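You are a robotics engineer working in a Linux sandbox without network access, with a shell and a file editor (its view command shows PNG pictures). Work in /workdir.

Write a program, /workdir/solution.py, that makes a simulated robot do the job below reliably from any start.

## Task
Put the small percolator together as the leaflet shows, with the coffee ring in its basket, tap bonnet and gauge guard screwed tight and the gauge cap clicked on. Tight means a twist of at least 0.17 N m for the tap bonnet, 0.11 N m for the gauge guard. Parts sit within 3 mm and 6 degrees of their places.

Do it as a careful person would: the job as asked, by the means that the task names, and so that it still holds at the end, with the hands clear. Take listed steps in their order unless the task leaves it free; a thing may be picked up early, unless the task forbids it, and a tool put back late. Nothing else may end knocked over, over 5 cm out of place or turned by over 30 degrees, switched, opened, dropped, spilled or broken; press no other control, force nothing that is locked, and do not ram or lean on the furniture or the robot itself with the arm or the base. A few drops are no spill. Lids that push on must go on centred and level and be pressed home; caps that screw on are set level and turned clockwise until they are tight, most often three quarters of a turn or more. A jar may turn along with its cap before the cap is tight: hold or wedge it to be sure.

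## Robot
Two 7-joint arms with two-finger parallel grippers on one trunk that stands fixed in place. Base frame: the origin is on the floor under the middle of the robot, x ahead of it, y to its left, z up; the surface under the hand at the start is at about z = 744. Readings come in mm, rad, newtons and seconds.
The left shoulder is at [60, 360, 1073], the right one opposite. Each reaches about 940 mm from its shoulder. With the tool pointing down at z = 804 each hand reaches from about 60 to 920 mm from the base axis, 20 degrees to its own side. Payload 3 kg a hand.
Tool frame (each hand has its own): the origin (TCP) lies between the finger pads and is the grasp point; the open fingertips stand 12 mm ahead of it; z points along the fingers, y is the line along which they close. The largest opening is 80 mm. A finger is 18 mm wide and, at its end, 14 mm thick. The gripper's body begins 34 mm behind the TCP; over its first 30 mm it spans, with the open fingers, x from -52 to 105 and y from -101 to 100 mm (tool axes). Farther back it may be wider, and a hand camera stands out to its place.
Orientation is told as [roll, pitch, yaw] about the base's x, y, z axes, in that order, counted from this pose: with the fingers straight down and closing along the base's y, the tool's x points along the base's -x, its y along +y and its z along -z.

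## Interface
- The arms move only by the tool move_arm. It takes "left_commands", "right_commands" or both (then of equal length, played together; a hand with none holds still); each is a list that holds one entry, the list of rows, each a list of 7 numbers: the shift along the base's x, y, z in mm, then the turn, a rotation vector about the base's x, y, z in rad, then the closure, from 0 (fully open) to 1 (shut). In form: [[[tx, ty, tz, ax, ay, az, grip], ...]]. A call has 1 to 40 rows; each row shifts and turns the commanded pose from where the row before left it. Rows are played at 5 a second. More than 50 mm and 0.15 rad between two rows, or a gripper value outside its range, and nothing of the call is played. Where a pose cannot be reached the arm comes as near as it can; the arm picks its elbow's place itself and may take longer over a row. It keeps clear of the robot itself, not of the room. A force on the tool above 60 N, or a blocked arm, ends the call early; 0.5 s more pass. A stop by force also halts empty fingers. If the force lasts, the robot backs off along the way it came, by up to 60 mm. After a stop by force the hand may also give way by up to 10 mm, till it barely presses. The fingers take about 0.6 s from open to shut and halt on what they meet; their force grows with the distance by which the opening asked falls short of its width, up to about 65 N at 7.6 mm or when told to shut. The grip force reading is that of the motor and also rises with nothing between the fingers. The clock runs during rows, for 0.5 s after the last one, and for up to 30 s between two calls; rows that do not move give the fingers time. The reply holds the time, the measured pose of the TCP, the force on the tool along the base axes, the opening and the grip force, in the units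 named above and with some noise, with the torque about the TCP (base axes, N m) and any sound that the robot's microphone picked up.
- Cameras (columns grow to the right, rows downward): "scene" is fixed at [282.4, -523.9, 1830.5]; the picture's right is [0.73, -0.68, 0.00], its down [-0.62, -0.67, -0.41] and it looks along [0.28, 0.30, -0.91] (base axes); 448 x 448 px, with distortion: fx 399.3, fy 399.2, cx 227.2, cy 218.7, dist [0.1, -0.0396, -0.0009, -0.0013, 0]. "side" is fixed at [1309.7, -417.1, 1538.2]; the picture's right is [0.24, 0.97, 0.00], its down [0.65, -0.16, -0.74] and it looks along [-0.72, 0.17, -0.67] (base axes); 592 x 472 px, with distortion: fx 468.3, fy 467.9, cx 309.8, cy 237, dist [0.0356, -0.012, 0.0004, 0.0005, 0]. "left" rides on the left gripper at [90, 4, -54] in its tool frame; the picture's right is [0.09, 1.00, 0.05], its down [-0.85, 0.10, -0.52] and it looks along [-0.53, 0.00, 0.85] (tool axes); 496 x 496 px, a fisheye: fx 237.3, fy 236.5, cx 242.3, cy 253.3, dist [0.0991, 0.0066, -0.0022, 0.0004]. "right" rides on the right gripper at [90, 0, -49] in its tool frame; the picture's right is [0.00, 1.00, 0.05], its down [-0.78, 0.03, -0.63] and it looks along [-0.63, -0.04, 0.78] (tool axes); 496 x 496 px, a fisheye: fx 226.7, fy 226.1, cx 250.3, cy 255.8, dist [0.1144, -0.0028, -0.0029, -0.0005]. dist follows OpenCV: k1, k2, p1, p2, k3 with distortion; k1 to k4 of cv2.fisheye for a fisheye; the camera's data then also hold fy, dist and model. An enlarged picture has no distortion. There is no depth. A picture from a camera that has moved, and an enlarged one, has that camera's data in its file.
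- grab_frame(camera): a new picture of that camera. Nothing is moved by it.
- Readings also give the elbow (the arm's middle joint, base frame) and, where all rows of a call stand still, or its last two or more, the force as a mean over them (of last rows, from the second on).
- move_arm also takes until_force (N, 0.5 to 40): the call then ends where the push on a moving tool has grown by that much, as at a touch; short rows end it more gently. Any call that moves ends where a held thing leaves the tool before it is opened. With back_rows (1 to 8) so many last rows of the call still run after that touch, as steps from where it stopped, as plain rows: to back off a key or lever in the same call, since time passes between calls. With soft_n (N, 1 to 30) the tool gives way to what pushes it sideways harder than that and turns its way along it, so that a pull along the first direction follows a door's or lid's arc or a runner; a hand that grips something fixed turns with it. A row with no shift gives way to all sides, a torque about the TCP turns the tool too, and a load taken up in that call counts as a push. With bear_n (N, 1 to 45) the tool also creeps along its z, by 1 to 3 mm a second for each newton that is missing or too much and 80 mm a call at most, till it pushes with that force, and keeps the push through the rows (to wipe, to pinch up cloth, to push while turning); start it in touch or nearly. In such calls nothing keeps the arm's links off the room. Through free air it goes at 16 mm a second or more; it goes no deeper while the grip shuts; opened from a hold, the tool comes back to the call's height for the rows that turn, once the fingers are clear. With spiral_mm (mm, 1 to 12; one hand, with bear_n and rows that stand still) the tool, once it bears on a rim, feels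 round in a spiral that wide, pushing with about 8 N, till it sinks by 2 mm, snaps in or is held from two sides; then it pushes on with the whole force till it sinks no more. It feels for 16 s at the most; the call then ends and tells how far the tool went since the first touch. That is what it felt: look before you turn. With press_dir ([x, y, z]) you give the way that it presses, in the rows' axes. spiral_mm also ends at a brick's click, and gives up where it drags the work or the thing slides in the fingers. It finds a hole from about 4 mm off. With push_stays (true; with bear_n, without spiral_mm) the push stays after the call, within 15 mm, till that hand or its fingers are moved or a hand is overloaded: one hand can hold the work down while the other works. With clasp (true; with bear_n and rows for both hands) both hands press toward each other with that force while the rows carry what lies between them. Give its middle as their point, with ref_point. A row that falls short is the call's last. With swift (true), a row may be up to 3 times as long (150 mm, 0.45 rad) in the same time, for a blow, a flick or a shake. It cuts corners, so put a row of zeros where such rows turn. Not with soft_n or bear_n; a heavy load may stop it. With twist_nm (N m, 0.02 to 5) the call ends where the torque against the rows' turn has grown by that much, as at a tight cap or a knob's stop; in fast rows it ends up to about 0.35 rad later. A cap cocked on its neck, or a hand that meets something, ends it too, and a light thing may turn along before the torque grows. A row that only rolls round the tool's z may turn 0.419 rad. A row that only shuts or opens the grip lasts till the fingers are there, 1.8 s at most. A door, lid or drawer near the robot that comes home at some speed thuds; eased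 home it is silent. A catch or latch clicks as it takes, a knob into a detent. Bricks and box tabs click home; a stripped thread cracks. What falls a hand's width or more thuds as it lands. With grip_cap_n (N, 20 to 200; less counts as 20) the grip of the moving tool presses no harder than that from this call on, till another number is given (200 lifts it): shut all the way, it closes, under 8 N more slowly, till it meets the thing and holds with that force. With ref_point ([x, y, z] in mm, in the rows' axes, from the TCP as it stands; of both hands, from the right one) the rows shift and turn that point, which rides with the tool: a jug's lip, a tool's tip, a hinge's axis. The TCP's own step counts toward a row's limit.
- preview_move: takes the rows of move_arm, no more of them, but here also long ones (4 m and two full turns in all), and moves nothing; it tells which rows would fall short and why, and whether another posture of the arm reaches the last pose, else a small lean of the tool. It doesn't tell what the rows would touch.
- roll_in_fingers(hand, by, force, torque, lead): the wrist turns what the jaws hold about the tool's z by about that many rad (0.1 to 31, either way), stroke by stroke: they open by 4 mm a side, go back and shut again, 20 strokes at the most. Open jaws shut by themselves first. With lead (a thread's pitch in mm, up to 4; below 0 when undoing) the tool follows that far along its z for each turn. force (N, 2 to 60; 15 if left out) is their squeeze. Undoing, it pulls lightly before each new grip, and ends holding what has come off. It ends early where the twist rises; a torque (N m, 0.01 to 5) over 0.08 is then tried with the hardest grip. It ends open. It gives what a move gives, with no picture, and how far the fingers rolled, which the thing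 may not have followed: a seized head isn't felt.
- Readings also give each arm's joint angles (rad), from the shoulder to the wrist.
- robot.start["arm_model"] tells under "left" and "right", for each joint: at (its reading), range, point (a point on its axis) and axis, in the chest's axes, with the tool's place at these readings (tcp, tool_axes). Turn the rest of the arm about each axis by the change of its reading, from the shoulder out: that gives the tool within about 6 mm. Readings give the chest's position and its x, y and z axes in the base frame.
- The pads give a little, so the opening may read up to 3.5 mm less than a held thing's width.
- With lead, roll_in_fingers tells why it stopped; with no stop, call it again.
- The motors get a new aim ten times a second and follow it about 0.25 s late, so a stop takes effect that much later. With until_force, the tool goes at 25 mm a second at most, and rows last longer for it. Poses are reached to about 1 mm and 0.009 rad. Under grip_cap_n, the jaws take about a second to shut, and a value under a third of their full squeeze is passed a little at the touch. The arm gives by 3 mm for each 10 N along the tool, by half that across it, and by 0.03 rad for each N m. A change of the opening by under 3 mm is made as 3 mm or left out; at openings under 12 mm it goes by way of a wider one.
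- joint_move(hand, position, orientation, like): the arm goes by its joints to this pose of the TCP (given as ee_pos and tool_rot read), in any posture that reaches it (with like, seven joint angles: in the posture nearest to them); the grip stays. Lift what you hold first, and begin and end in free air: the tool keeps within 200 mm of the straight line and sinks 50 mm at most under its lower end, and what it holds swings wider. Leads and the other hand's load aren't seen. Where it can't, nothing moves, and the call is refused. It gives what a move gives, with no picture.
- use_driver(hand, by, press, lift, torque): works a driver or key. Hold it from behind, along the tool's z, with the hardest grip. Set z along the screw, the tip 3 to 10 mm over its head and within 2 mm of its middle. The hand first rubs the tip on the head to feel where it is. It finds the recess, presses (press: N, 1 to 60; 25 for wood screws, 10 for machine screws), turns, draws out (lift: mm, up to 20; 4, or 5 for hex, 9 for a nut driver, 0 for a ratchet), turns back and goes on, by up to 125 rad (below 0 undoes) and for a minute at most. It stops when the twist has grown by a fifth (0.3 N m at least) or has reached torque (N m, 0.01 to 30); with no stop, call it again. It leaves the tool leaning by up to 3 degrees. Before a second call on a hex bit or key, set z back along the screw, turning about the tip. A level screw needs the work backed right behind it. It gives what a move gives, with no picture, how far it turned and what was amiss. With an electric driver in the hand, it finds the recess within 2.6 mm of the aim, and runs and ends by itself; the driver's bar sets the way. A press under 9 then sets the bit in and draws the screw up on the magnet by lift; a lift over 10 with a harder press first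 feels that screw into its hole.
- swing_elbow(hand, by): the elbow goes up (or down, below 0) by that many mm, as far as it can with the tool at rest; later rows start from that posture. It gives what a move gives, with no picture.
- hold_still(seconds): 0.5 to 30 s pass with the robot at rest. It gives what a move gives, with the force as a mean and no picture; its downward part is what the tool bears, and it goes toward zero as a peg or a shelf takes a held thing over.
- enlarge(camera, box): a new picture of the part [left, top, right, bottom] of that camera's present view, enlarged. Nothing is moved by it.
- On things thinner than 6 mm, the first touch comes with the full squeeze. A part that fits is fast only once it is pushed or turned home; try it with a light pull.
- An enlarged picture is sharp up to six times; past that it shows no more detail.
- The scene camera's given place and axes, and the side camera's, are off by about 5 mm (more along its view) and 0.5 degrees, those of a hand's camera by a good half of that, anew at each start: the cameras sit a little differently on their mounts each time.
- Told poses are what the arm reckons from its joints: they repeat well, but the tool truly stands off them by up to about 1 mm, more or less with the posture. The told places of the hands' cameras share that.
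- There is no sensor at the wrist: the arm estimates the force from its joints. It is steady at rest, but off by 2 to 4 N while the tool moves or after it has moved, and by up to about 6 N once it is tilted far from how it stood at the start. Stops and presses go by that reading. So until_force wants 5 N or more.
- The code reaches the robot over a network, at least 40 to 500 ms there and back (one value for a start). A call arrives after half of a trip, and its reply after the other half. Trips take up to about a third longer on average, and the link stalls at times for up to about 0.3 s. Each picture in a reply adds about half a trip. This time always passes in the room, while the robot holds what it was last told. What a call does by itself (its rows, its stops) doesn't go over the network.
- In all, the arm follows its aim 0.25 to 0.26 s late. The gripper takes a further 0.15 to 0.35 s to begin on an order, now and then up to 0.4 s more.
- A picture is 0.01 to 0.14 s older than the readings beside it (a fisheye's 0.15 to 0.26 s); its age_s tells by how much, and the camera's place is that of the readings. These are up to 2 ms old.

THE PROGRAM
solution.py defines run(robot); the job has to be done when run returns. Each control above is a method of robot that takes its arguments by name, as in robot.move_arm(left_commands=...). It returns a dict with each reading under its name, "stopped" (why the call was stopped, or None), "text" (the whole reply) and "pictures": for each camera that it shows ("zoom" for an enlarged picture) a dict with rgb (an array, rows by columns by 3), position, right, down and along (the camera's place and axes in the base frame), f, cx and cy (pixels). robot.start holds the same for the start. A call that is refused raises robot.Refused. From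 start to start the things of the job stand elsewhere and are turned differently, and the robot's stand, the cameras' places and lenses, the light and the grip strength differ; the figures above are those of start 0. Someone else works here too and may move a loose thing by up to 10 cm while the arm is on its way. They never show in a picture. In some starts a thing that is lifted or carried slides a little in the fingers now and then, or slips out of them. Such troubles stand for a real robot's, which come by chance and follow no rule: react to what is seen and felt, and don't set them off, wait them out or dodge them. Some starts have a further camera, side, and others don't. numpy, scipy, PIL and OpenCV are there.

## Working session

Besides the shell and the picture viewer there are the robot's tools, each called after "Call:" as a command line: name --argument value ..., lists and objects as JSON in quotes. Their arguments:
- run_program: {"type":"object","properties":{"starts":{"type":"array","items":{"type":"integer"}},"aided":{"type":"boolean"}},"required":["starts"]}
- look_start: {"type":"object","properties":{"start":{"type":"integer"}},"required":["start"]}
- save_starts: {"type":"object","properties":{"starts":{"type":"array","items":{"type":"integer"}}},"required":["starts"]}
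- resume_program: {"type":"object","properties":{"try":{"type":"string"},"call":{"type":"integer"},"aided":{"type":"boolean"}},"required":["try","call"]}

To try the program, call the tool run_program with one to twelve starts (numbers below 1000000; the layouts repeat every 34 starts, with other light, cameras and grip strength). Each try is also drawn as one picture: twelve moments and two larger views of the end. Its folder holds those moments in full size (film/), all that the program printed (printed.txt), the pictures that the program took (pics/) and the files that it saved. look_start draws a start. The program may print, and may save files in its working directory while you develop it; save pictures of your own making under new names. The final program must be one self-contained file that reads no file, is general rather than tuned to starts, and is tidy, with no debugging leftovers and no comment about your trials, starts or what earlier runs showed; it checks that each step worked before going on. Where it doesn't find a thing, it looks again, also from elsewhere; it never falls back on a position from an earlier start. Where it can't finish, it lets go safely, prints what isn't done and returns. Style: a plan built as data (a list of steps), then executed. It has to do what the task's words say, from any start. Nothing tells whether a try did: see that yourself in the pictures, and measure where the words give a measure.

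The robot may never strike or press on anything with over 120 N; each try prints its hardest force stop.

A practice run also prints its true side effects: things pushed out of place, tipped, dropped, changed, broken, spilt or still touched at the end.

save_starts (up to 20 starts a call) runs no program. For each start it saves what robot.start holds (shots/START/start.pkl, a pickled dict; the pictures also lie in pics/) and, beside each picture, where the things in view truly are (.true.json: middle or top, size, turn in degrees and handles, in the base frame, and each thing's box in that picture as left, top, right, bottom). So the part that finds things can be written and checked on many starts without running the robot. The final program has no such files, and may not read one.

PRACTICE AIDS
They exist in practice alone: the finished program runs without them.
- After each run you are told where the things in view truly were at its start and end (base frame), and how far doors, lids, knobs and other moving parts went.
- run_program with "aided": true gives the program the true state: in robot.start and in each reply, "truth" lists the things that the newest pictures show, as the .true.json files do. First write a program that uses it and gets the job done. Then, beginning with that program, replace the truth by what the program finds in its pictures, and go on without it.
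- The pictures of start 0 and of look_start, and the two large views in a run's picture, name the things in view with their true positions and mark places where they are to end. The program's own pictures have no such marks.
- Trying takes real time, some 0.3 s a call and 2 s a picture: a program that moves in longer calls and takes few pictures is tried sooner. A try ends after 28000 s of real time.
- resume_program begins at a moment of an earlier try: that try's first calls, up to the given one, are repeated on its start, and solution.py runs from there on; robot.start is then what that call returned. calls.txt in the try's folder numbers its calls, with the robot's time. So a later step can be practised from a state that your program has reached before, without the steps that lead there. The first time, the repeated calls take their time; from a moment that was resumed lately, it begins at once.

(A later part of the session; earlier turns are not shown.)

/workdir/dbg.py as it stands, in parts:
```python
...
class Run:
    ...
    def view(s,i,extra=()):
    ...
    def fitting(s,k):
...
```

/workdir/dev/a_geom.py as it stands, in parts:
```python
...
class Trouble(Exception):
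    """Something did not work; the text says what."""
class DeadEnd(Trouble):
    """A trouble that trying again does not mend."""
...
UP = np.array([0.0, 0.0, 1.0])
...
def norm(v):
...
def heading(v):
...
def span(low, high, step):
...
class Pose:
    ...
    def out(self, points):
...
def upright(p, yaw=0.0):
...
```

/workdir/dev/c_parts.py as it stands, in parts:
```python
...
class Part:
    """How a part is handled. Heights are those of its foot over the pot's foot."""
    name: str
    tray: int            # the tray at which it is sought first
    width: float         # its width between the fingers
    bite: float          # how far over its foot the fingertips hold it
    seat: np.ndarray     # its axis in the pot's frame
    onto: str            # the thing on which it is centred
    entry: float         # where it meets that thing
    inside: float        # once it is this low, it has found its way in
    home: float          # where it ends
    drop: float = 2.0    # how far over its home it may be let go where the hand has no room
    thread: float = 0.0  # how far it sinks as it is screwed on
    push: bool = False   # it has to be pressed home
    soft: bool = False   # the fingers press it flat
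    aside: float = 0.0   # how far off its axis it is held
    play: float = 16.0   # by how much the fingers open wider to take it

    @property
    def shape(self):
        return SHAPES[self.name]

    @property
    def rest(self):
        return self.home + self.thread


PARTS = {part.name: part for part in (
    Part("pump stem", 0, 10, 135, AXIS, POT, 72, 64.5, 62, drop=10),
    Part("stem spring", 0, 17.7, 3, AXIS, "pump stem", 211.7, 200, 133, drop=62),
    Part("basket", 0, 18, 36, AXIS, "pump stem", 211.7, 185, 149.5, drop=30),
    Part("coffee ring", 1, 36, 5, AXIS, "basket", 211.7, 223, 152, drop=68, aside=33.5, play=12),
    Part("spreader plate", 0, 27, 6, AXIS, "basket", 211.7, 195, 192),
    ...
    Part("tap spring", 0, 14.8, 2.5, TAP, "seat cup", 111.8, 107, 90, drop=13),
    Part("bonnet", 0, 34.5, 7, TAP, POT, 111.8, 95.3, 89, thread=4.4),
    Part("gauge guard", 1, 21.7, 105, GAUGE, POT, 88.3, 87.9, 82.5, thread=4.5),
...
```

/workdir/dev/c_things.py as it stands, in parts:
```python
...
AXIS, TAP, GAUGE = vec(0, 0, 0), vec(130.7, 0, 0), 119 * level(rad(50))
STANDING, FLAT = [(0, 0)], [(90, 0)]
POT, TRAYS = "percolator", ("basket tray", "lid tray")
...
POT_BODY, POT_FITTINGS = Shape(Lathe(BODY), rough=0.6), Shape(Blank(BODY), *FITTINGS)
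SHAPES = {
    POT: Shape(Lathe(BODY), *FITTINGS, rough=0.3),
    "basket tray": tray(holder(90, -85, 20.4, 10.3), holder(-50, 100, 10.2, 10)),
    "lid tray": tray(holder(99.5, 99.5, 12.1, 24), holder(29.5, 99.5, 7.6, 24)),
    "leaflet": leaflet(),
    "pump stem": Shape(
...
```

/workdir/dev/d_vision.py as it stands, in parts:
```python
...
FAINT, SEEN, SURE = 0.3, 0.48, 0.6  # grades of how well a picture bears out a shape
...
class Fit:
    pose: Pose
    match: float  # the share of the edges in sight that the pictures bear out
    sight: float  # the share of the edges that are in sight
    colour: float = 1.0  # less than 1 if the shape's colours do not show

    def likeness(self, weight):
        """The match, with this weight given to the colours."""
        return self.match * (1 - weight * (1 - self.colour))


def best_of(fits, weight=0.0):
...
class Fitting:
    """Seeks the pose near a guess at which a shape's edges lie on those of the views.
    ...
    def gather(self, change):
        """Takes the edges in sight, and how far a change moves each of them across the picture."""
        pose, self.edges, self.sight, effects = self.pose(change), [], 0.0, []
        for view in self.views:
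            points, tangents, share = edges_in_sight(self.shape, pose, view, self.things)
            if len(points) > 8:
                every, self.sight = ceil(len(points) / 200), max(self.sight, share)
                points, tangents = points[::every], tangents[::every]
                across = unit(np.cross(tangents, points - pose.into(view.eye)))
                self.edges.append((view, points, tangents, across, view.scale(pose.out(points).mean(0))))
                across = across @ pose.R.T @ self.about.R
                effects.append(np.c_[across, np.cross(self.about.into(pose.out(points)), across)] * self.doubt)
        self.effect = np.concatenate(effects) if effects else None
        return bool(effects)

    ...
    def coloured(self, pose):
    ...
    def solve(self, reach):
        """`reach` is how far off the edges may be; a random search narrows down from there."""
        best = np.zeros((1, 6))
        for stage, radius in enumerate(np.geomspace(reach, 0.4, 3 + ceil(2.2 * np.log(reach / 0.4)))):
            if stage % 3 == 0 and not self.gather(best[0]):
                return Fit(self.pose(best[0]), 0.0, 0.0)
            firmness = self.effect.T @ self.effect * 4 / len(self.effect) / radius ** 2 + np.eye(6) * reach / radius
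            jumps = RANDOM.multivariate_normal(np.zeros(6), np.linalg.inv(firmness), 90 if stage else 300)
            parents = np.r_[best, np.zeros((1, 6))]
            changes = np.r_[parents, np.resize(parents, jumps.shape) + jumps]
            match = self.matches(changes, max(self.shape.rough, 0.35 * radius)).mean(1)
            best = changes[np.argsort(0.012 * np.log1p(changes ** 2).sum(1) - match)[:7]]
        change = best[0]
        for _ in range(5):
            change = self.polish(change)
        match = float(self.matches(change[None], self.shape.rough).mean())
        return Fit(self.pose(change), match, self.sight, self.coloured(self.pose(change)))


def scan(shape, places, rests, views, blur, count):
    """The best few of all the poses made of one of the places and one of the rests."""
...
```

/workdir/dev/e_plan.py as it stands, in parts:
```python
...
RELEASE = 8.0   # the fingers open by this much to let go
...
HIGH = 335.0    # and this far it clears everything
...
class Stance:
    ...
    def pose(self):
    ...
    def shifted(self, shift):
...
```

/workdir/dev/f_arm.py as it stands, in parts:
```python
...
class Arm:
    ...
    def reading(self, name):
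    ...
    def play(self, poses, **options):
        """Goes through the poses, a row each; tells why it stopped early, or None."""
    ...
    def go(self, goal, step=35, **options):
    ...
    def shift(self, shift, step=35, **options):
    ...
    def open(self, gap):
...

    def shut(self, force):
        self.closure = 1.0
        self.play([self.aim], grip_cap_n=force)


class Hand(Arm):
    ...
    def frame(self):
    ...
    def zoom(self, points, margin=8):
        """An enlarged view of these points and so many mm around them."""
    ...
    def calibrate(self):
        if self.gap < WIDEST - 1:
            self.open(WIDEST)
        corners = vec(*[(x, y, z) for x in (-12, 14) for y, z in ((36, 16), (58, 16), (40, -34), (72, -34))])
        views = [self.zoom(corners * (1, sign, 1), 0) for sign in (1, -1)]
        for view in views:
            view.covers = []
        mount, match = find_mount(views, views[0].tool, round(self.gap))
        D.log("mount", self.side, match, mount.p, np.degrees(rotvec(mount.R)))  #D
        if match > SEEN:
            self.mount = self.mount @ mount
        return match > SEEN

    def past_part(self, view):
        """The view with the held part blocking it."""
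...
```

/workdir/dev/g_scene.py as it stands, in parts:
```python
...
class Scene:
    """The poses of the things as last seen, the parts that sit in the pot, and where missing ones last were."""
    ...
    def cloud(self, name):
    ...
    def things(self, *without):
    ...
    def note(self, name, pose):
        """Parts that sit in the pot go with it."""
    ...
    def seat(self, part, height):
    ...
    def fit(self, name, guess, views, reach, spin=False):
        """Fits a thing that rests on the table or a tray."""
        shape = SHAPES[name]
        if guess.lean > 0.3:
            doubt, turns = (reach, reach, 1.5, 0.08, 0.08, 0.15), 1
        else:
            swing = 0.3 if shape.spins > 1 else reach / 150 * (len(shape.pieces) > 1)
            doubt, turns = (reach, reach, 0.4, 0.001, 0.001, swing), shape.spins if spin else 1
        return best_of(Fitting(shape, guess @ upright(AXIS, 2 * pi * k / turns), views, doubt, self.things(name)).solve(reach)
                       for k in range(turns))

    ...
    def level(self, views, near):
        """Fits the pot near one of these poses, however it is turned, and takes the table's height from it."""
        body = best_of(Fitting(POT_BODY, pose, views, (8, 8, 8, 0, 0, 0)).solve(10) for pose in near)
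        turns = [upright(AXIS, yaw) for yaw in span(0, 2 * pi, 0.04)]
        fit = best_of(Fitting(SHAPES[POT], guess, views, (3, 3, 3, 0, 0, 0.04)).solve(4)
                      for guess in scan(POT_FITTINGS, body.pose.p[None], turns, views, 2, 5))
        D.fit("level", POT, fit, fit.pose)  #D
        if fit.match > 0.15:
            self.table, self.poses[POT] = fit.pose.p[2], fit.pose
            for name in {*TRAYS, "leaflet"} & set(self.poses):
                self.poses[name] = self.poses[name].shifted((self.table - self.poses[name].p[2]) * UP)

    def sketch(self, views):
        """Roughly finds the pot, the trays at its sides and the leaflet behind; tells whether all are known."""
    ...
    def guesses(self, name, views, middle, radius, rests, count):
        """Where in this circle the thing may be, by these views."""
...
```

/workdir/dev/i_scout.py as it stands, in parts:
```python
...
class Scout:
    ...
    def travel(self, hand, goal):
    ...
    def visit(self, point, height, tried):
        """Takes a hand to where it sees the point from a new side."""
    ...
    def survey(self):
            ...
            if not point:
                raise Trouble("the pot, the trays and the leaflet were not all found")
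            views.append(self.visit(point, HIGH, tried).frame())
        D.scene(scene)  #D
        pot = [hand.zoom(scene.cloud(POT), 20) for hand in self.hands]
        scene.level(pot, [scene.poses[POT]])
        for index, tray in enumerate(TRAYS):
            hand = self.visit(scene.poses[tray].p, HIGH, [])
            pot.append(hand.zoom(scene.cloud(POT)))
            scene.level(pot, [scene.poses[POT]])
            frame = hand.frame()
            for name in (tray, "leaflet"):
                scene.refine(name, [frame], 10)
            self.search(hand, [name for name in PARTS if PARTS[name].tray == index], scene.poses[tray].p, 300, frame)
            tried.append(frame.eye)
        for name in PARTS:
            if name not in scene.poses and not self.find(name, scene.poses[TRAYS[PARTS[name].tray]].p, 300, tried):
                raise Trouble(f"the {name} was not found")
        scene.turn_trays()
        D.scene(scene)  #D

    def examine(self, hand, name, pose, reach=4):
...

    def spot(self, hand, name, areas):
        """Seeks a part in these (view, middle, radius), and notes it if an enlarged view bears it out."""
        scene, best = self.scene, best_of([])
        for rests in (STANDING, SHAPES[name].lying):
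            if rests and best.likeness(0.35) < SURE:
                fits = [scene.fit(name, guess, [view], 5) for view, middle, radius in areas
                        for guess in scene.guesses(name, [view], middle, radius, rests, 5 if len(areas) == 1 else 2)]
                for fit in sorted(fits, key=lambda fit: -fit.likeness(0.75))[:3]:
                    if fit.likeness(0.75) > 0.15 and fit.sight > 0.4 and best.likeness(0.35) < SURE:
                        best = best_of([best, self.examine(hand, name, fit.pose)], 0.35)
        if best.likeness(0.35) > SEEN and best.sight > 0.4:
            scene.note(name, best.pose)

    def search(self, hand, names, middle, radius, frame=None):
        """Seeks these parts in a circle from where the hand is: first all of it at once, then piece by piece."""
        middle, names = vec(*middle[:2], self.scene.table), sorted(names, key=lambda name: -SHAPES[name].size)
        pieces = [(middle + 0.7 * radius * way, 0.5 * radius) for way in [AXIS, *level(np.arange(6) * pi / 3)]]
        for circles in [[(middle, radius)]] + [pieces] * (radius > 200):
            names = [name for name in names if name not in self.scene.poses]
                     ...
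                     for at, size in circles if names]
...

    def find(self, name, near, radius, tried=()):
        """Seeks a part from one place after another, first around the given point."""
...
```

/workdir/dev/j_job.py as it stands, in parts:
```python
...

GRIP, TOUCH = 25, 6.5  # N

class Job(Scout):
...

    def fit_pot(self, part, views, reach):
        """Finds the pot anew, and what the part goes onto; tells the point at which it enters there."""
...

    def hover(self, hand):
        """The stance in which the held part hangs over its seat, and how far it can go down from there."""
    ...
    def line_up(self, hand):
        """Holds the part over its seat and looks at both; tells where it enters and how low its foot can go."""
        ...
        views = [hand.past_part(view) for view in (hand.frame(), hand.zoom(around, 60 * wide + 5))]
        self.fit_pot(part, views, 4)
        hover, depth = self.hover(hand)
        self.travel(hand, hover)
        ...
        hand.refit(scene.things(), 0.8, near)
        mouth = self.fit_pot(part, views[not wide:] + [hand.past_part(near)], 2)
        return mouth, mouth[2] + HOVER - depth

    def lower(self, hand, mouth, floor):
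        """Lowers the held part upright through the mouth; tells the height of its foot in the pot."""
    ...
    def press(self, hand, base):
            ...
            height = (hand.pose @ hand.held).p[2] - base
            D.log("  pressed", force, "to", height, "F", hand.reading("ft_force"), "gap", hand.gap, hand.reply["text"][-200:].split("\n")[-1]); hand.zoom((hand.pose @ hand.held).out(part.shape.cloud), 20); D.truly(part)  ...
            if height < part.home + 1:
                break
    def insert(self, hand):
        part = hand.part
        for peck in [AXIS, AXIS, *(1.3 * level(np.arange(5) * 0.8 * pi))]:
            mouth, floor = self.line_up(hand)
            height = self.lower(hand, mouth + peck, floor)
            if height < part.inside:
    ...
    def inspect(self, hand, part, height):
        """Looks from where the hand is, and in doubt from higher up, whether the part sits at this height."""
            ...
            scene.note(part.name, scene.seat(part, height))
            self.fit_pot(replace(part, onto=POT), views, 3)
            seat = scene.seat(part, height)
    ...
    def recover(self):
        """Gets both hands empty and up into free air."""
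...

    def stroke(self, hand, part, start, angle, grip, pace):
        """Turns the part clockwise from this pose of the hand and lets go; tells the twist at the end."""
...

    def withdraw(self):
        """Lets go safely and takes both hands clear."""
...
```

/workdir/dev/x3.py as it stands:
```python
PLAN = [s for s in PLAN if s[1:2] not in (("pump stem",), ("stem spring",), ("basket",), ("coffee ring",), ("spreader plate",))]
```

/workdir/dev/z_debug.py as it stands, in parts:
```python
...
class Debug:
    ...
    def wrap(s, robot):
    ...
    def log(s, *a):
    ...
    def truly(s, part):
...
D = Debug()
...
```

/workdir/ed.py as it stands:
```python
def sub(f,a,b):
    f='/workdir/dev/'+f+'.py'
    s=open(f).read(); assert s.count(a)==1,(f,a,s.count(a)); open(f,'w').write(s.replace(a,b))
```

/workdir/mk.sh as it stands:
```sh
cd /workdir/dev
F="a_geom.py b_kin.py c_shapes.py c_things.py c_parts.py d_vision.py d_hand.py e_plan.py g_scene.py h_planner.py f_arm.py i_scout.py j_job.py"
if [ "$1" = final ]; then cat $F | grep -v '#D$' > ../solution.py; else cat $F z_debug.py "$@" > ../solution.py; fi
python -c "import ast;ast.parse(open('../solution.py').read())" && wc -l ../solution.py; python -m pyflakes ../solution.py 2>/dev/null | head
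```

View /workdir/v/dbg.png

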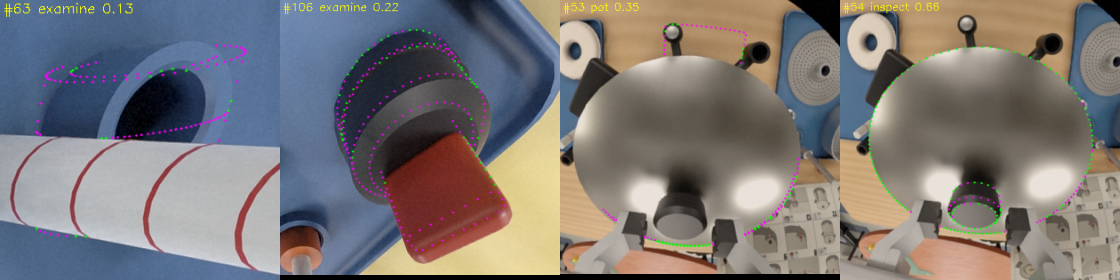

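```bash
cd /workdir && python3 - <<'EOF'
from ed import sub
sub('f_arm','self.zoom(corners * (1, sign, 1), 0)','self.zoom(self.pose.out(corners * (1, sign, 1)), 0)')
sub('d_vision','''    colour: float = 1.0  # less than 1 if the shape's colours do not show
''','''    count: int = 0       # their number
    colour: float = 1.0  # less than 1 if the shape's colours do not show
''')
sub('d_vision','''        pose, self.edges, self.sight, effects = self.pose(change), [], 0.0, []''','''        pose, self.edges, self.sight, self.count, effects = self.pose(change), [], 0.0, 0, []''')
sub('d_vision','''                every, self.sight = ceil(len(points) / 200), max(self.sight, share)''','''                every, self.sight, self.count = ceil(len(points) / 200), max(self.sight, share), self.count + len(points)''')
sub('d_vision','match, self.sight, self.coloured(','match, self.sight, self.count, self.coloured(')
sub('g_scene','''        """Fits the pot near one of these poses, however it is turned, and takes the table's height from it."""
''','''        """Fits the pot near one of these poses and takes the table's height from it; tells if its turn is sure."""
''')
sub('g_scene','''        fit = best_of(Fitting(SHAPES[POT], guess, views, (3, 3, 3, 0, 0, 0.04)).solve(4)
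                      for guess in scan(POT_FITTINGS, body.pose.p[None], turns, views, 2, 5))
        D.fit("level", POT, fit, fit.pose)  #D
''','''        turned = max((Fitting(POT_FITTINGS, guess, views, (2, 2, 2, 0, 0, 0.04)).solve(4)
                      for guess in scan(POT_FITTINGS, body.pose.p[None], turns, views, 2, 6)),
                     key=lambda fit: (fit.match - 0.12) * fit.count)
        fit = Fitting(SHAPES[POT], turned.pose, views, (3, 3, 3, 0, 0, 0.02)).solve(3)
        D.fit("level %.2f %d" % (turned.match, turned.count), POT, fit, fit.pose, None, TAP); self.turned = turned  #D
''')
sub('g_scene','''                self.poses[name] = self.poses[name].shifted((self.table - self.poses[name].p[2]) * UP)
''','''                self.poses[name] = self.poses[name].shifted((self.table - self.poses[name].p[2]) * UP)
        return turned.match > 0.4
''')
sub('g_scene','doubt, turns = (reach, reach, 0.4, 0.001, 0.001, swing)','doubt, turns = (reach, reach, 0.8, 0, 0, swing)')
EOF
cat > t26.py <<'EOF'
from dbg import *
for d in sorted(glob.glob('runs/01[67]_*')):
    r=Run(d)
    for k,f in enumerate(r.fits):
        if f[0]=='level' and k>0:
            F,reach,p=r.fitting(k); sc=Scene(740); T={}
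            for v in F.views: T.update(v.truth)
            ok=sc.level(F.views,[p]); q=sc.poses[POT]
            print(d[5:],len(F.views),ok,'old',round(np.degrees(wrap(heading(p.R[:,0])-heading(T[POT].R[:,0])))),'new',round(np.degrees(wrap(heading(q.R[:,0])-heading(T[POT].R[:,0])))),round(sc.turned.match,2),sc.turned.count,end=' | ')
    print()
EOF
export OMP_NUM_THREADS=1; python3 t26.py
```

```text
016_start13 2 True old 0 new 0 0.48 1029 | 016_start13 3 True old 0 new 0 0.43 1531 | 016_start13 4 True old 0 new 0 0.43 1528 | 
016_start2 2 False old 0 new 0 0.38 998 | 016_start2 3 False old 0 new 0 0.39 1411 | 016_start2 4 False old 0 new 0 0.39 1411 | 
016_start20 2 True old 0 new 0 0.51 981 | 016_start20 3 True old -1 new -1 0.5 1334 | 016_start20 4 True old 0 new -1 0.52 1334 | 
016_start8 2 True old 0 new 0 0.55 523 | 016_start8 3 True old 0 new 0 0.44 667 | 016_start8 4 True old 0 new 0 0.43 678 | 
017_start37 2 True old 179 new 0 0.61 505 | 017_start37 3 True old 0 new 0 0.53 992 | 017_start37 4 True old 0 new 0 0.53 996 | 
017_start42 2 False old 0 new 0 0.35 799 | 017_start42 3 False old 57 new 0 0.31 901 | 017_start42 4 False old 0 new 0 0.32 902 | 
017_start47 2 True old -1 new -1 0.41 975 | 017_start47 3 False old -1 new -1 0.39 1472 | 017_start47 4 False old 128 new -1 0.38 1474 | 
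017_start54 2 False old -1 new -1 0.33 997 | 017_start54 3 True old 0 new -1 0.41 1324 | 017_start54 4 True old -1 new -1 0.41 1322 | 
```

```bash
cd /workdir && python3 - <<'EOF'
from ed import sub
sub('g_scene','return turned.match > 0.4','return turned.match > FAINT and turned.count > 300')
sub('g_scene','; self.turned = turned','')
sub('i_scout','''        for name in PARTS:
            if name not in scene.poses and not self.find(''','''        while not sure:
            if len(pot) > 6:
                raise Trouble("the pot's tap and gauge were not found")
            pot.append(self.visit(scene.poses[POT].p, HIGH + 30, [view.eye for view in pot]).zoom(scene.cloud(POT), 20))
            sure = scene.level(pot[-2:], [scene.poses[POT]])
        for name in PARTS:
            if name not in scene.poses and not self.find(''')
sub('i_scout','''            pot.append(hand.zoom(scene.cloud(POT)))
            scene.level(pot, [scene.poses[POT]])''','''            pot.append(hand.zoom(scene.cloud(POT)))
            sure = scene.level(pot, [scene.poses[POT]])''')
s=open('dev/i_scout.py').read()
i=s.index('    def spot('); j=s.index('    def search(')
s=s[:i]+'''    def spot(self, hand, name, areas):
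        """Seeks a part in these (view, middle, radius), and notes it if an enlarged view bears it out."""
        scene, best, pose = self.scene, SEEN, None
        unlikely = 0.0 if PARTS[name].tippy or name in scene.last else 0.12
        for rests, handicap in ((STANDING, 0.0), (SHAPES[name].lying, unlikely)):
            if rests and best < SURE:
                fits = [scene.fit(name, guess, [view], 5) for view, middle, radius in areas
                        for guess in scene.guesses(name, [view], middle, radius, rests, 5 if len(areas) == 1 else 2)]
                for fit in sorted(fits, key=lambda fit: -fit.likeness(0.75))[:3]:
                    if fit.likeness(0.75) > 0.15 and fit.sight > 0.4 and best < SURE:
                        fit = self.examine(hand, name, fit.pose)
                        if fit.likeness(0.35) - handicap > best and fit.sight > 0.4:
                            best, pose = fit.likeness(0.35) - handicap, fit.pose
        if pose:
            scene.note(name, pose)

'''+s[j:]
open('dev/i_scout.py','w').write(s)
sub('c_parts','''    soft: bool = False   # the fingers press it flat
''','''    soft: bool = False   # the fingers press it flat
    tippy: bool = False  # it lies on its side as readily as it stands
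''')
sub('c_parts','thread=4.4)','thread=4.4, tippy=True)')
sub('f_arm','''    def shut(self, force):
        self.closure = 1.0
        self.play([self.aim], grip_cap_n=force)''','''    def shut(self, force, then=()):
        self.closure = 1.0
        self.play([self.aim, *then], grip_cap_n=force)''')
s=open('dev/j_job.py').read()
i=s.index('    def fit_pot('); j=s.index('    def hover(')
s=s[:i]+'''    def fit_pot(self, part, views, reaches):
        """Finds the pot anew, most exactly at the part's seat; tells whether it was seen."""
        scene, fit = self.scene, best_of([])
        guess = scene.poses[POT].shifted((scene.table - scene.poses[POT].p[2]) / 2 * UP)
        for reach in reaches:
            doubt = (0.7 * reach, 0.7 * reach, 1.0, 0, 0, 0.005 * reach)
            fit = Fitting(SHAPES[POT], guess, views, doubt, scene.things(POT), scene.seat(part, part.entry)).solve(reach)
            D.fit("pot", POT, fit, scene.poses[POT], views[-1].tool, part.seat + part.entry * UP)  #D
            if fit.match > 0.42:
                scene.note(POT, fit.pose)
                return True
        return False

    def mouth(self, part, views):
        """Where the part enters what it goes onto."""
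        scene = self.scene
        if part.onto == POT:
            return scene.seat(part, part.entry).p
        onto, pose = PARTS[part.onto], scene.poses[part.onto]
        fit = Fitting(onto.shape, pose, views, (0.6, 0.6, 0.8, 0.012, 0.012, 0), scene.things(onto.name), pose).solve(3)
        D.fit("onto", onto.name, fit, pose, views[-1].tool, (part.entry - onto.home) * UP)  #D
        if fit.match > FAINT:
            scene.note(onto.name, fit.pose)
        return scene.poses[onto.name].out((part.entry - onto.home) * UP)

'''+s[j:]
i=s.index('    def stroke('); j=s.index('    def withdraw(')
s=s[:i]+'''    def centre(self, hand, part, views):
        """Looks where a part on its thread stands now; the pot has gone with it."""
        scene, pose, spins = self.scene, self.scene.poses[part.name], part.shape.spins
        views.append(hand.zoom(scene.cloud(part.name)))
        fit = best_of(Fitting(part.shape, upright(pose.p, 2 * pi * k / spins), views[-2:], (2, 2, 1, 0, 0, 0.3 * (spins > 1)),
                              scene.things(part.name)).solve(4) for k in range(spins))
        D.fit("centre", part.name, fit, pose, hand.pose, part.bite * UP); D.truly(part)  #D
        if fit.match < FAINT:
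            raise Trouble(f"the {part.name} is not seen on its thread")
        scene.note(POT, scene.poses[POT].shifted((fit.pose.p - pose.p) * (1, 1, 0)))
        scene.note(part.name, fit.pose)

    def turn_on(self, part, twist):
        """Turns a part by long and light strokes, at last by short and firm ones, till it bears well over this twist."""
        scene, views = self.scene, []
        hand, stance, sweep = self.planner.sweep(part)
        within, clear = stance.pose.shifted(-scene.seat(part, 0).p * (1, 1, 0)), (part.shape.height - part.bite + 25) * UP

        def arc(first, last, step):
            return [upright(scene.poses[part.name].p * (1, 1, 0), -yaw) @ within for yaw in span(first, last, step)]

        hand.open(part.width + RELEASE + 4)
        self.travel(hand, stance.shifted(clear))
        self.centre(hand, part, views)
        hand.go(arc(0, 0, 1)[0], 5, until_force=TOUCH)
        if hand.pose.p[2] > stance.p[2] + 5:
            raise Trouble(f"the hand met something over the {part.name}")
        self.centre(hand, part, views)
        turned, grip, borne = 0.0, 0, 0
        for count in range(60):
            angle = min(sweep, rad(22) if grip else THREAD - turned)
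            stroke = arc(0, angle, 0.07 if grip else 0.14)
            hand.shut(grip or LIGHT_GRIP, stroke[1:] + stroke[-1:] * 2)
            loaded, pushed, gripped = hand.reading("ft_torque")[2], hand.reading("ft_force"), hand.gap > part.width - 5
            hand.open(part.width + RELEASE)
            felt = (loaded - hand.reading("ft_torque")[2]) * gripped
            D.log("  stroke", round(np.degrees(angle)), "grip", grip, "F", pushed - hand.reading("ft_force"), "T", loaded, "twist", felt)  #D
            turned, borne = turned + angle, (borne + 1) * (felt > twist + 0.1)
            if borne == 2:
                hand.shift(clear, 12)
                return hand
            if felt > 0.12 or turned > THREAD - rad(20):
                grip = min(grip + 6 * (felt > 0.12 and not borne), 50) if grip else 32
            look = count % 3 == 0 or felt > 0.12 or norm((pushed - hand.reading("ft_force"))[:2]) > 3
            if look:
                self.centre(hand, part, views := [])
            hand.play(arc(angle, 0, 0.3), swift=True)
            if look:
                self.centre(hand, part, views)
                hand.play(arc(0, 0, 1))
        raise DeadEnd(f"the {part.name} did not get tight")

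    def screw(self, name, twist):
        """Screws a part tight, and makes sure that it sits at its place then."""
        part, reason = PARTS[name], "it did not screw down"
        for _ in range(3):
            try:
                hand = self.turn_on(part, twist)
                self.fit_pot(part, [hand.frame()], (8, 20))
                if self.inspect(hand, part, part.home):
                    return
            except DeadEnd:
                raise
            except Trouble as trouble:
                reason = trouble
                D.log("  TROUBLE", trouble)  #D
                self.recover()
        raise DeadEnd(reason)

'''+s[j:]
open('dev/j_job.py','w').write(s)
sub('j_job','GRIP, TOUCH = 25, 6.5  # N','GRIP, LIGHT_GRIP, TOUCH = 25, 20, 6.5  # N\nTHREAD = rad(1070)  # about so far the bonnet and the guard turn before they are tight')
sub('j_job','''        self.fit_pot(part, views, 4)
        hover, depth''','''        if not self.fit_pot(part, views, (4, 10, 25)):
            raise Trouble("the pot is not where it was")
        hover, depth''')
sub('j_job','''        mouth = self.fit_pot(part, views[not wide:] + [hand.past_part(near)], 2)
''','''        views = views[not wide:] + [hand.past_part(near)]
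        self.fit_pot(part, views, (2,))
        mouth = self.mouth(part, views)
''')
sub('j_job','self.fit_pot(replace(part, onto=POT), views, 3)','self.fit_pot(part, views, (2,))')
sub('j_job','''        for peck in [AXIS, AXIS, *(1.3 * level(np.arange(5) * 0.8 * pi))]:
            mouth, floor = self.line_up(hand)
            height = self.lower(hand, mouth + peck, floor)''','''        for peck in (0, -1.3, 1.3, 0, -2.4, 2.4):
            mouth, floor = self.line_up(hand)
            height = self.lower(hand, mouth + peck * level(hand.stance.yaw), floor)''')
sub('j_job',''', hand.reply["text"][-200:].split("\\n")[-1])''',')')
EOF
cat > dev/x4.py <<'EOF'
PLAN = PLAN[:1]
EOF
sh mk.sh x4.py
```

```text
1921 ../solution.py
```

Call:
run_program --starts '[42,47]' --aided true

```text
start 42: the program ran to its end; ended at 46 s after 33 calls; force stops 0; side effects: none; picture: runs/018_start42/film.png
truly, at the start (base frame, mm): pump stem middle [657.0, 132.0, 820.0], turned -48.0 degrees; stem spring middle [605.0, 123.0, 753.0], turned -83.0 degrees; coffee basket middle [595.0, 250.0, 770.0], turned -128.0 degrees; coffee filter ring middle [537.0, -385.0, 754.0], turned -9.0 degrees; spreader plate middle [494.0, 130.0, 753.0], turned 49.0 degrees; percolator lid middle [679.0, -453.0, 769.0], turned 106.0 degrees; tap seat cup middle [473.0, 274.0, 764.0], turned -101.0 degrees; tap spring middle [469.0, 237.0, 752.0], turned -62.0 degrees; sight tube middle [638.0, -337.0, 809.0], turned -89.0 degrees; tap bonnet middle [416.0, 258.0, 773.0], turned -4.0 degrees; gauge guard middle [705.0, -306.0, 808.0], turned -142.0 degrees; gauge cap middle [527.0, -523.0, 757.0], turned 26.0 degrees; small percolator middle [606.0, -97.0, 854.0], turned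 -46.0 degrees; basket tray middle [548.0, 190.0, 747.0], turned -75.0 degrees; lid tray middle [621.0, -420.0, 753.0], turned -81.0 degrees
truly, at the end (base frame, mm): pump stem middle [657.0, 132.0, 820.0], turned -48.0 degrees; stem spring middle [605.0, 123.0, 753.0], turned -83.0 degrees; coffee basket middle [595.0, 250.0, 770.0], turned -128.0 degrees; coffee filter ring middle [537.0, -385.0, 754.0], turned -9.0 degrees; spreader plate middle [494.0, 130.0, 753.0], turned 49.0 degrees; percolator lid middle [679.0, -453.0, 769.0], turned 106.0 degrees; tap seat cup middle [473.0, 274.0, 764.0], turned -101.0 degrees; tap spring middle [469.0, 237.0, 752.0], turned -62.0 degrees; sight tube middle [638.0, -337.0, 809.0], turned -89.0 degrees; tap bonnet middle [416.0, 258.0, 773.0], turned -4.0 degrees; gauge guard middle [705.0, -306.0, 808.0], turned -142.0 degrees; gauge cap middle [527.0, -523.0, 757.0], turned 26.0 degrees

start 47: the program ran to its end; ended at 98 s after 66 calls; force stops 0; side effects: none; picture: runs/018_start47/film.png
truly, at the start (base frame, mm): pump stem middle [641.0, 106.0, 815.0], turned 56.0 degrees; stem spring middle [600.0, 66.0, 748.0], turned 83.0 degrees; coffee basket middle [563.0, 219.0, 765.0], turned 123.0 degrees; coffee filter ring middle [610.0, -348.0, 749.0], turned -93.0 degrees; spreader plate middle [500.0, 81.0, 748.0], turned -155.0 degrees; percolator lid middle [734.0, -436.0, 764.0], turned -130.0 degrees; tap seat cup middle [675.0, 243.0, 756.0], turned -57.0 degrees; tap spring middle [466.0, 311.0, 743.0], turned 15.0 degrees; sight tube middle [734.0, -298.0, 804.0], turned 144.0 degrees; tap bonnet middle [372.0, 218.0, 758.0], turned -25.0 degrees; gauge guard middle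 [763.0, -293.0, 803.0], turned -63.0 degrees; gauge cap middle [610.0, -474.0, 752.0], turned 100.0 degrees; small percolator middle [638.0, -110.0, 849.0], turned -113.0 degrees; basket tray middle [525.0, 151.0, 742.0], turned -68.0 degrees; percolator leaflet middle [837.0, 241.0, 869.0], turned -65.0 degrees; lid tray middle [709.0, -418.0, 748.0], turned -80.0 degrees
truly, at the end (base frame, mm): pump stem middle [641.0, 106.0, 815.0], turned 56.0 degrees; stem spring middle [600.0, 66.0, 748.0], turned 83.0 degrees; coffee basket middle [563.0, 219.0, 765.0], turned 123.0 degrees; coffee filter ring middle [610.0, -348.0, 749.0], turned -93.0 degrees; spreader plate middle [500.0, 81.0, 748.0], turned -155.0 degrees; percolator lid middle [734.0, -436.0, 764.0], turned -130.0 degrees; tap seat cup middle [675.0, 243.0, 756.0], turned -57.0 degrees; tap spring middle [466.0, 311.0, 743.0], turned 15.0 degrees; sight tube middle [734.0, -298.0, 804.0], turned 144.0 degrees; tap bonnet middle [372.0, 218.0, 758.0], turned -25.0 degrees; gauge guard middle [763.0, -293.0, 803.0], turned -63.0 degrees; gauge cap middle [610.0, -474.0, 752.0], turned 100.0 degrees
```

```bash
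cd /workdir && cat runs/018_start42/log.txt | grep -v "SCENE\|travel\|sketch" | cut -c1-110; grep "mount\|level\|FIND" runs/018_start47/log.txt | cut -c1-110; grep SCENE runs/018_start47/log.txt | tail -1; sh mk.sh x3.py
```

```text
   0    0 STEP survey
   2    0 mount left 0.73 [ 0.4  -0.03 -1.28] [ 0.08 -0.34 -0.32]
   4    0 mount right 0.75 [ 3.85 -1.17  0.7 ] [ 0.33 -0.09  0.01]
   7    2     level 0.23 1574 percolator m 0.38 s 1.00 d [0. 0. 0.] lean 0.0 err [-0.5 -1.9 -2.4] #0
   9    2     level 0.56 796 percolator m 0.55 s 1.00 d [0. 0. 0.] lean 0.0 err [-1.4 -1.3  0.9] #4
  12   19     level 0.53 906 percolator m 0.60 s 1.00 d [0. 0. 0.] lean 0.0 err [-1.5 -1.5  1. ] #5
  13   19     refine basket tray m 0.85 s 0.87 d [ 0.3 -6.1 -0.8] lean 0.0 err [-3.4 -0.8  0.2] #6
  13   19     refine leaflet m 0.45 s 0.94 d [-1.2 -0.5 -0.5] lean 0.0  #7
  14   19     examine pump stem m 0.65 s 0.93 d [ 1.1  0.6 -0.6] lean 0.0 err [-1.2 -0.8  0.4] #8
  15   19     examine basket m 0.69 s 1.00 d [ 0.5  0.6 -0.4] lean 0.0 err [-1.9 -0.7  0.1] #9
  16   19     examine spreader plate m 0.81 s 0.83 d [ 0.6  0.9 -0. ] lean 0.0 err [-1.9 -0.3  0.9] #10
  17   19     examine bonnet m 0.58 s 0.76 d [-0.7  1.   0.1] lean 0.0 err [-1.9 -0.9  1.1] #11
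  18   19     examine bonnet m 0.58 s 0.77 d [-0.9  1.1  0.1] lean 0.0 err [-1.9 -0.9  1.1] #12
  19   19     examine bonnet m 0.14 s 0.67 d [-0.5 -0.3 -0.6] lean 114.4 err [-12.4   3.8 -11.1] #13
  20   19     examine seat cup m 0.79 s 0.93 d [0.1 0.4 0.1] lean 0.0 err [-1.7 -1.2  1.1] #14
  21   19     examine stem spring m 0.60 s 1.00 d [ 0.3  1.5 -0.2] lean 0.0 err [-1.4 -0.8  0.8] #15
  22   19     examine tap spring m 0.62 s 1.00 d [ 0.6 -0.4 -0.1] lean 0.0 err [-2.  -0.5  0.9] #16
  25   33     level 0.53 905 percolator m 0.58 s 1.00 d [0. 0. 0.] lean 0.0 err [-1.6 -1.4  1.1] #17
  26   33     refine lid tray m 0.94 s 0.85 d [ 2.7 -2.6 -0.7] lean 0.0 err [-1.   1.1  0.3] #18
  26   33     refine leaflet m 0.00 s 0.00 d [0. 0. 0.] lean 0.0  #19
  27   33     examine lid m 0.81 s 1.00 d [0.9 0.1 0.2] lean 0.0 err [-0.7  1.   1.1] #20
  28   33     examine sight tube m 0.78 s 1.00 d [0.6 0.4 0.1] lean 0.0 err [-0.2  0.8  0.7] #21
  29   33     examine gauge guard m 0.63 s 0.88 d [0.3 0.3 0.1] lean 0.0 err [-0.2  0.3  0.6] #22
  30   33     examine coffee ring m 0.65 s 0.88 d [ 0.4  0.2 -1. ] lean 0.0 err [-0.7  1.6 -0. ] #23
  31   33     examine gauge cap m 0.68 s 1.00 d [2.  0.2 0. ] lean 0.0 err [-0.5  1.1  0.9] #24
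  33   46 END
   2    0 mount left 0.77 [ 4.4   0.07 -4.6 ] [0.01 0.02 0.18]
   5    3 mount right 0.73 [-0.29 -0.53  1.71] [ 0.31 -0.13 -0.11]
   7    3     level 0.36 1617 percolator m 0.47 s 1.00 d [0. 0. 0.] lean 0.0 err [-3.4  2.2  4.1] #0
   9    3     level 0.49 961 percolator m 0.55 s 1.00 d [0. 0. 0.] lean 0.0 err [-1.9  1.9  2. ] #4
  12   22     level 0.50 1462 percolator m 0.57 s 1.00 d [0. 0. 0.] lean 0.0 err [-1.5  1.8  1.8] #5
  38   60     level 0.49 1462 percolator m 0.56 s 1.00 d [0. 0. 0.] lean 0.0 err [-1.4  1.8  1.8] #23
  60   60 FIND coffee ring [ 707.11 -415.59  736.08] 300
  63   85 SCENE table 737.76 percolator [-2.   0.4  1.8] basket tray [-0.9 -1.3  1.8] lid tray [-1.9  2.4  0.1] leaflet [750. 199. 738.] pump stem [-0.3 -0.7  0.8] basket [-0.4  0.2 -0. ] spreader plate [-0.8 -0.6  0.8] seat cup [-1.1 -1.   0.8] stem spring [-1.   0.8  1.6] tap spring [-0.3 -0.7  1.8] bonnet [ 52.3 -21.2   1.6] lid [-1.5  1.7  1.4] sight tube [-1.4  2.2  1.2] gauge guard [-1.1  1.9  1. ] gauge cap [-1.5  1.7  1.5] coffee ring [-1.2  1.2 -0.5]
1921 ../solution.py
```

```bash
cd /workdir && grep "bonnet m\|ring m" runs/018_start47/log.txt | grep -v spring| cut -c1-110; k=$(grep "bonnet m" runs/018_start47/log.txt | sed 's/.*#//' | tail -4 | tr '\n' ',' | sed 's/,$//'); SIZE=280 python3 dbg.py 018_start47:$k
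```

```text
  17   22     examine bonnet m 0.08 s 0.69 d [ 2.  -0.2  0.1] lean 99.8 err [281.5  19.9  -4.1] #11
  18   22     examine bonnet m 0.13 s 0.67 d [0.4 1.8 0.2] lean 87.1 err [279.   15.8  -3.1] #12
  19   22     examine bonnet m 0.16 s 0.57 d [-0.8  0.4 -0. ] lean 84.7 err [277.8  26.2  -3.3] #13
  30   22     examine bonnet m 0.10 s 0.22 d [1.1 2.6 0. ] lean 0.0 err [ 3.2  1.  11.2] #17
  31   22     examine bonnet m 0.13 s 0.49 d [12.6  0.1 -0. ] lean 0.0 err [15.4 -1.3 11.2] #18
  32   22     examine bonnet m 0.13 s 0.24 d [ 0.7  1.  -0. ] lean 0.0 err [ 3.5 -0.3 11.2] #19
  33   22     examine bonnet m 0.48 s 0.47 d [-0.4  0.2  0.5] lean 88.8 err [ 0.7 -0.7  1.2] #20
  34   22     examine bonnet m 0.49 s 0.49 d [0.1 0.4 0.4] lean 90.7 err [ 1.4 -1.1  1.2] #21
  35   22     examine bonnet m 0.41 s 0.49 d [-1.2 -1.3  0.7] lean 89.1 err [ 0.6 -0.7  0.5] #22
  47   60     examine coffee ring m 0.13 s 0.85 d [ 0.9 -0.5 -0. ] lean 0.0 err [  27.  -168.     1.7] #33
  48   60     examine coffee ring m 0.13 s 0.73 d [ 4.1 -2.2 -0. ] lean 0.0 err [ 20.9 -96.9   1.8] #34
  49   60     examine coffee ring m 0.11 s 1.00 d [-1.   4.4 -0.2] lean 0.0 err [ 148.7 -363.6   -2.5] #35
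  58   60     examine coffee ring m 0.71 s 0.40 d [ 0.3 -0.1 -0.3] lean 0.0 err [-2.   2.5  1.4] #37
  59   60     examine coffee ring m 0.71 s 0.40 d [ 0.1 -0.1 -0.3] lean 0.0 err [-2.   2.5  1.4] #38
  60   60     examine coffee ring m 0.70 s 0.40 d [ 0.1 -0.1 -0.3] lean 0.0 err [-2.1  2.4  1.3] #39
  63   85     examine coffee ring m 0.80 s 1.00 d [ 1.7 -0.9 -2. ] lean 0.0 err [-1.2  1.2 -0.5] #40
```

View /workdir/v/dbg.png

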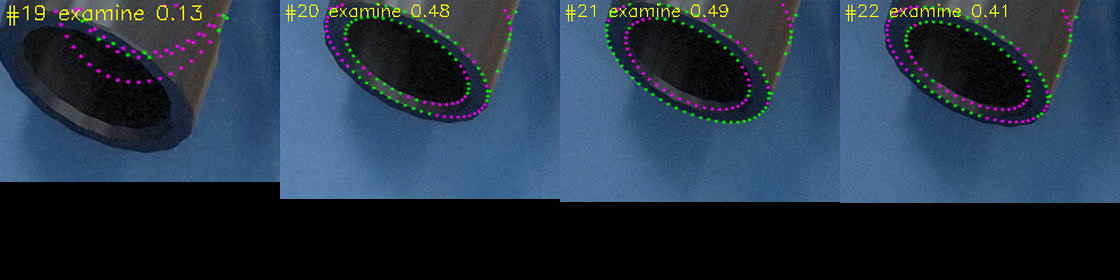

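Call:
run_program --starts '[42,37,47,54]' --aided true

```text
start 42: the program ran to its end; ended at 723 s after 470 calls; force stops 0; side effects: none; picture: runs/019_start42/film.png
truly, at the start (base frame, mm): pump stem middle [657.0, 132.0, 820.0], turned -48.0 degrees; stem spring middle [605.0, 123.0, 753.0], turned -83.0 degrees; coffee basket middle [595.0, 250.0, 770.0], turned -128.0 degrees; coffee filter ring middle [537.0, -385.0, 754.0], turned -9.0 degrees; spreader plate middle [494.0, 130.0, 753.0], turned 49.0 degrees; percolator lid middle [679.0, -453.0, 769.0], turned 106.0 degrees; tap seat cup middle [473.0, 274.0, 764.0], turned -101.0 degrees; tap spring middle [469.0, 237.0, 752.0], turned -62.0 degrees; sight tube middle [638.0, -337.0, 809.0], turned -89.0 degrees; tap bonnet middle [416.0, 258.0, 773.0], turned -4.0 degrees; gauge guard middle [705.0, -306.0, 808.0], turned -142.0 degrees; gauge cap middle [527.0, -523.0, 757.0], turned 26.0 degrees; small percolator middle [606.0, -97.0, 854.0], turned -46.0 degrees; basket tray middle [548.0, 190.0, 747.0], turned -75.0 degrees; lid tray middle [621.0, -420.0, 753.0], turned -81.0 degrees
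truly, at the end (base frame, mm): pump stem middle [657.0, 132.0, 820.0], turned -48.0 degrees; stem spring middle [605.0, 123.0, 753.0], turned -83.0 degrees; coffee basket middle [595.0, 250.0, 770.0], turned -128.0 degrees; coffee filter ring middle [537.0, -385.0, 754.0], turned -9.0 degrees; spreader plate middle [494.0, 130.0, 753.0], turned 49.0 degrees; percolator lid middle [623.0, -81.0, 982.0], turned 101.0 degrees; tap seat cup middle [521.0, -163.0, 834.0], turned -121.0 degrees; tap spring middle [521.0, -163.0, 838.0], turned -95.0 degrees; sight tube middle [638.0, -337.0, 809.0], turned -89.0 degrees; tap bonnet middle [521.0, -162.0, 863.0], turned -5.0 degrees; gauge guard middle [705.0, -306.0, 808.0], turned -142.0 degrees; gauge cap middle [527.0, -523.0, 757.0], turned 26.0 degrees
Stopped: the bonnet did not get tight. Not done: screw bonnet, fit gauge guard, screw gauge guard, fit sight tube, fit gauge cap

start 37: the program ran to its end; ended at 975 s after 553 calls; force stops 1, the hardest at 60 N; side effects: none; picture: runs/019_start37/film.png
truly, at the start (base frame, mm): pump stem middle [757.0, -78.0, 825.0], turned -53.0 degrees; stem spring middle [772.0, 166.0, 754.0], turned 102.0 degrees; coffee basket middle [764.0, 81.0, 775.0], turned 74.0 degrees; coffee filter ring middle [470.0, -515.0, 759.0], turned -71.0 degrees; spreader plate middle [629.0, -21.0, 758.0], turned -154.0 degrees; percolator lid middle [593.0, -635.0, 774.0], turned 8.0 degrees; tap seat cup middle [721.0, -2.0, 769.0], turned -137.0 degrees; tap spring middle [684.0, -94.0, 757.0], turned 94.0 degrees; sight tube middle [570.0, -493.0, 814.0], turned 68.0 degrees; tap bonnet middle [643.0, 105.0, 767.0], turned -45.0 degrees; gauge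 guard middle [635.0, -499.0, 813.0], turned 27.0 degrees; gauge cap middle [436.0, -620.0, 762.0], turned 159.0 degrees; small percolator middle [652.0, -276.0, 859.0], turned -140.0 degrees; lid tray middle [553.0, -578.0, 758.0], turned -91.0 degrees
truly, at the end (base frame, mm): pump stem middle [757.0, -78.0, 825.0], turned -53.0 degrees; stem spring middle [772.0, 166.0, 754.0], turned 102.0 degrees; coffee basket middle [764.0, 81.0, 775.0], turned 74.0 degrees; coffee filter ring middle [470.0, -515.0, 759.0], turned -71.0 degrees; spreader plate middle [630.0, -22.0, 758.0], turned -153.0 degrees; percolator lid middle [677.0, -316.0, 987.0], turned -9.0 degrees; tap seat cup middle [629.0, -195.0, 840.0], turned -106.0 degrees; tap spring middle [630.0, -194.0, 844.0], turned 23.0 degrees; sight tube middle [570.0, -493.0, 814.0], turned 68.0 degrees; tap bonnet middle [629.0, -194.0, 868.0], turned 46.0 degrees; gauge guard middle [635.0, -499.0, 813.0], turned 27.0 degrees; gauge cap middle [436.0, -620.0, 762.0], turned 159.0 degrees; lid tray middle [553.0, -578.0, 758.0], turned -91.0 degrees
Stopped: the left arm was held up on its way (stopped in row 6 (left hand): the force on the tool passed its limit at 60 N (the readings are from after the stop); the commanded pose is now the measured one). Not done: screw bonnet, fit gauge guard, screw gauge guard, fit sight tube, fit gauge cap

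start 47: the program ran to its end; ended at 542 s after 282 calls; force stops 0; side effects: none; picture: runs/019_start47/film.png
truly, at the start (base frame, mm): pump stem middle [641.0, 106.0, 815.0], turned 56.0 degrees; stem spring middle [600.0, 66.0, 748.0], turned 83.0 degrees; coffee basket middle [563.0, 219.0, 765.0], turned 123.0 degrees; coffee filter ring middle [610.0, -348.0, 749.0], turned -93.0 degrees; spreader plate middle [500.0, 81.0, 748.0], turned -155.0 degrees; percolator lid middle [734.0, -436.0, 764.0], turned -130.0 degrees; tap seat cup middle [675.0, 243.0, 756.0], turned -57.0 degrees; tap spring middle [466.0, 311.0, 743.0], turned 15.0 degrees; sight tube middle [734.0, -298.0, 804.0], turned 144.0 degrees; tap bonnet middle [372.0, 218.0, 758.0], turned -25.0 degrees; gauge guard middle [763.0, -293.0, 803.0], turned -63.0 degrees; gauge cap middle [610.0, -474.0, 752.0], turned 100.0 degrees; small percolator middle [638.0, -110.0, 849.0], turned -113.0 degrees; basket tray middle [525.0, 151.0, 742.0], turned -68.0 degrees; percolator leaflet middle [837.0, 241.0, 869.0], turned -65.0 degrees; lid tray middle [709.0, -418.0, 748.0], turned -80.0 degrees
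truly, at the end (base frame, mm): pump stem middle [641.0, 105.0, 815.0], turned 57.0 degrees; stem spring middle [600.0, 66.0, 748.0], turned 84.0 degrees; coffee basket middle [562.0, 218.0, 765.0], turned 123.0 degrees; coffee filter ring middle [610.0, -348.0, 749.0], turned -93.0 degrees; spreader plate middle [500.0, 79.0, 748.0], turned -155.0 degrees; percolator lid middle [697.0, -135.0, 977.0], turned -150.0 degrees; tap seat cup middle [602.0, -47.0, 830.0], turned -97.0 degrees; tap spring middle [603.0, -47.0, 834.0], turned 11.0 degrees; sight tube middle [734.0, -298.0, 804.0], turned 144.0 degrees; tap bonnet middle [603.0, -46.0, 858.0], turned -141.0 degrees; gauge guard middle [763.0, -293.0, 803.0], turned -63.0 degrees; gauge cap middle [610.0, -474.0, 752.0], turned 100.0 degrees
Stopped: the bonnet is not seen on its thread. Not done: screw bonnet, fit gauge guard, screw gauge guard, fit sight tube, fit gauge cap

start 54: the program ran to its end; ended at 648 s after 418 calls; force stops 7, the hardest at 69 N; side effects: none; picture: runs/019_start54/film.png
truly, at the start (base frame, mm): pump stem middle [767.0, 5.0, 818.0], turned 159.0 degrees; stem spring middle [704.0, 0.0, 751.0], turned 7.0 degrees; coffee basket middle [742.0, 160.0, 767.0], turned -171.0 degrees; coffee filter ring middle [591.0, -448.0, 752.0], turned 141.0 degrees; spreader plate middle [612.0, 49.0, 751.0], turned -66.0 degrees; percolator lid middle [676.0, -586.0, 766.0], turned 54.0 degrees; tap seat cup middle [597.0, 242.0, 758.0], turned 1.0 degrees; tap spring middle [522.0, -58.0, 746.0], turned -129.0 degrees; sight tube middle [693.0, -453.0, 806.0], turned 10.0 degrees; tap bonnet middle [555.0, 154.0, 771.0], turned 178.0 degrees; gauge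 guard middle [768.0, -447.0, 805.0], turned 48.0 degrees; gauge cap middle [520.0, -542.0, 755.0], turned -56.0 degrees; small percolator middle [656.0, -179.0, 851.0], turned -141.0 degrees; basket tray middle [673.0, 87.0, 745.0], turned -88.0 degrees; lid tray middle [647.0, -521.0, 751.0], turned -104.0 degrees
truly, at the end (base frame, mm): pump stem middle [767.0, 5.0, 818.0], turned 159.0 degrees; stem spring middle [704.0, 0.0, 751.0], turned 7.0 degrees; coffee basket middle [742.0, 160.0, 767.0], turned -171.0 degrees; coffee filter ring middle [591.0, -448.0, 752.0], turned 141.0 degrees; spreader plate middle [612.0, 49.0, 751.0], turned -66.0 degrees; percolator lid middle [664.0, -198.0, 979.0], turned 38.0 degrees; tap seat cup middle [605.0, -82.0, 833.0], turned -19.0 degrees; tap spring middle [605.0, -81.0, 837.0], turned 171.0 degrees; sight tube middle [693.0, -453.0, 806.0], turned 10.0 degrees; tap bonnet middle [605.0, -81.0, 860.0], turned 143.0 degrees; gauge guard middle [768.0, -447.0, 805.0], turned 48.0 degrees; gauge cap middle [520.0, -542.0, 755.0], turned -56.0 degrees
Stopped: move_arm was refused: row 1 steps farther than a row can; nothing moved. Not done: screw bonnet, fit gauge guard, screw gauge guard, fit sight tube, fit gauge cap
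```

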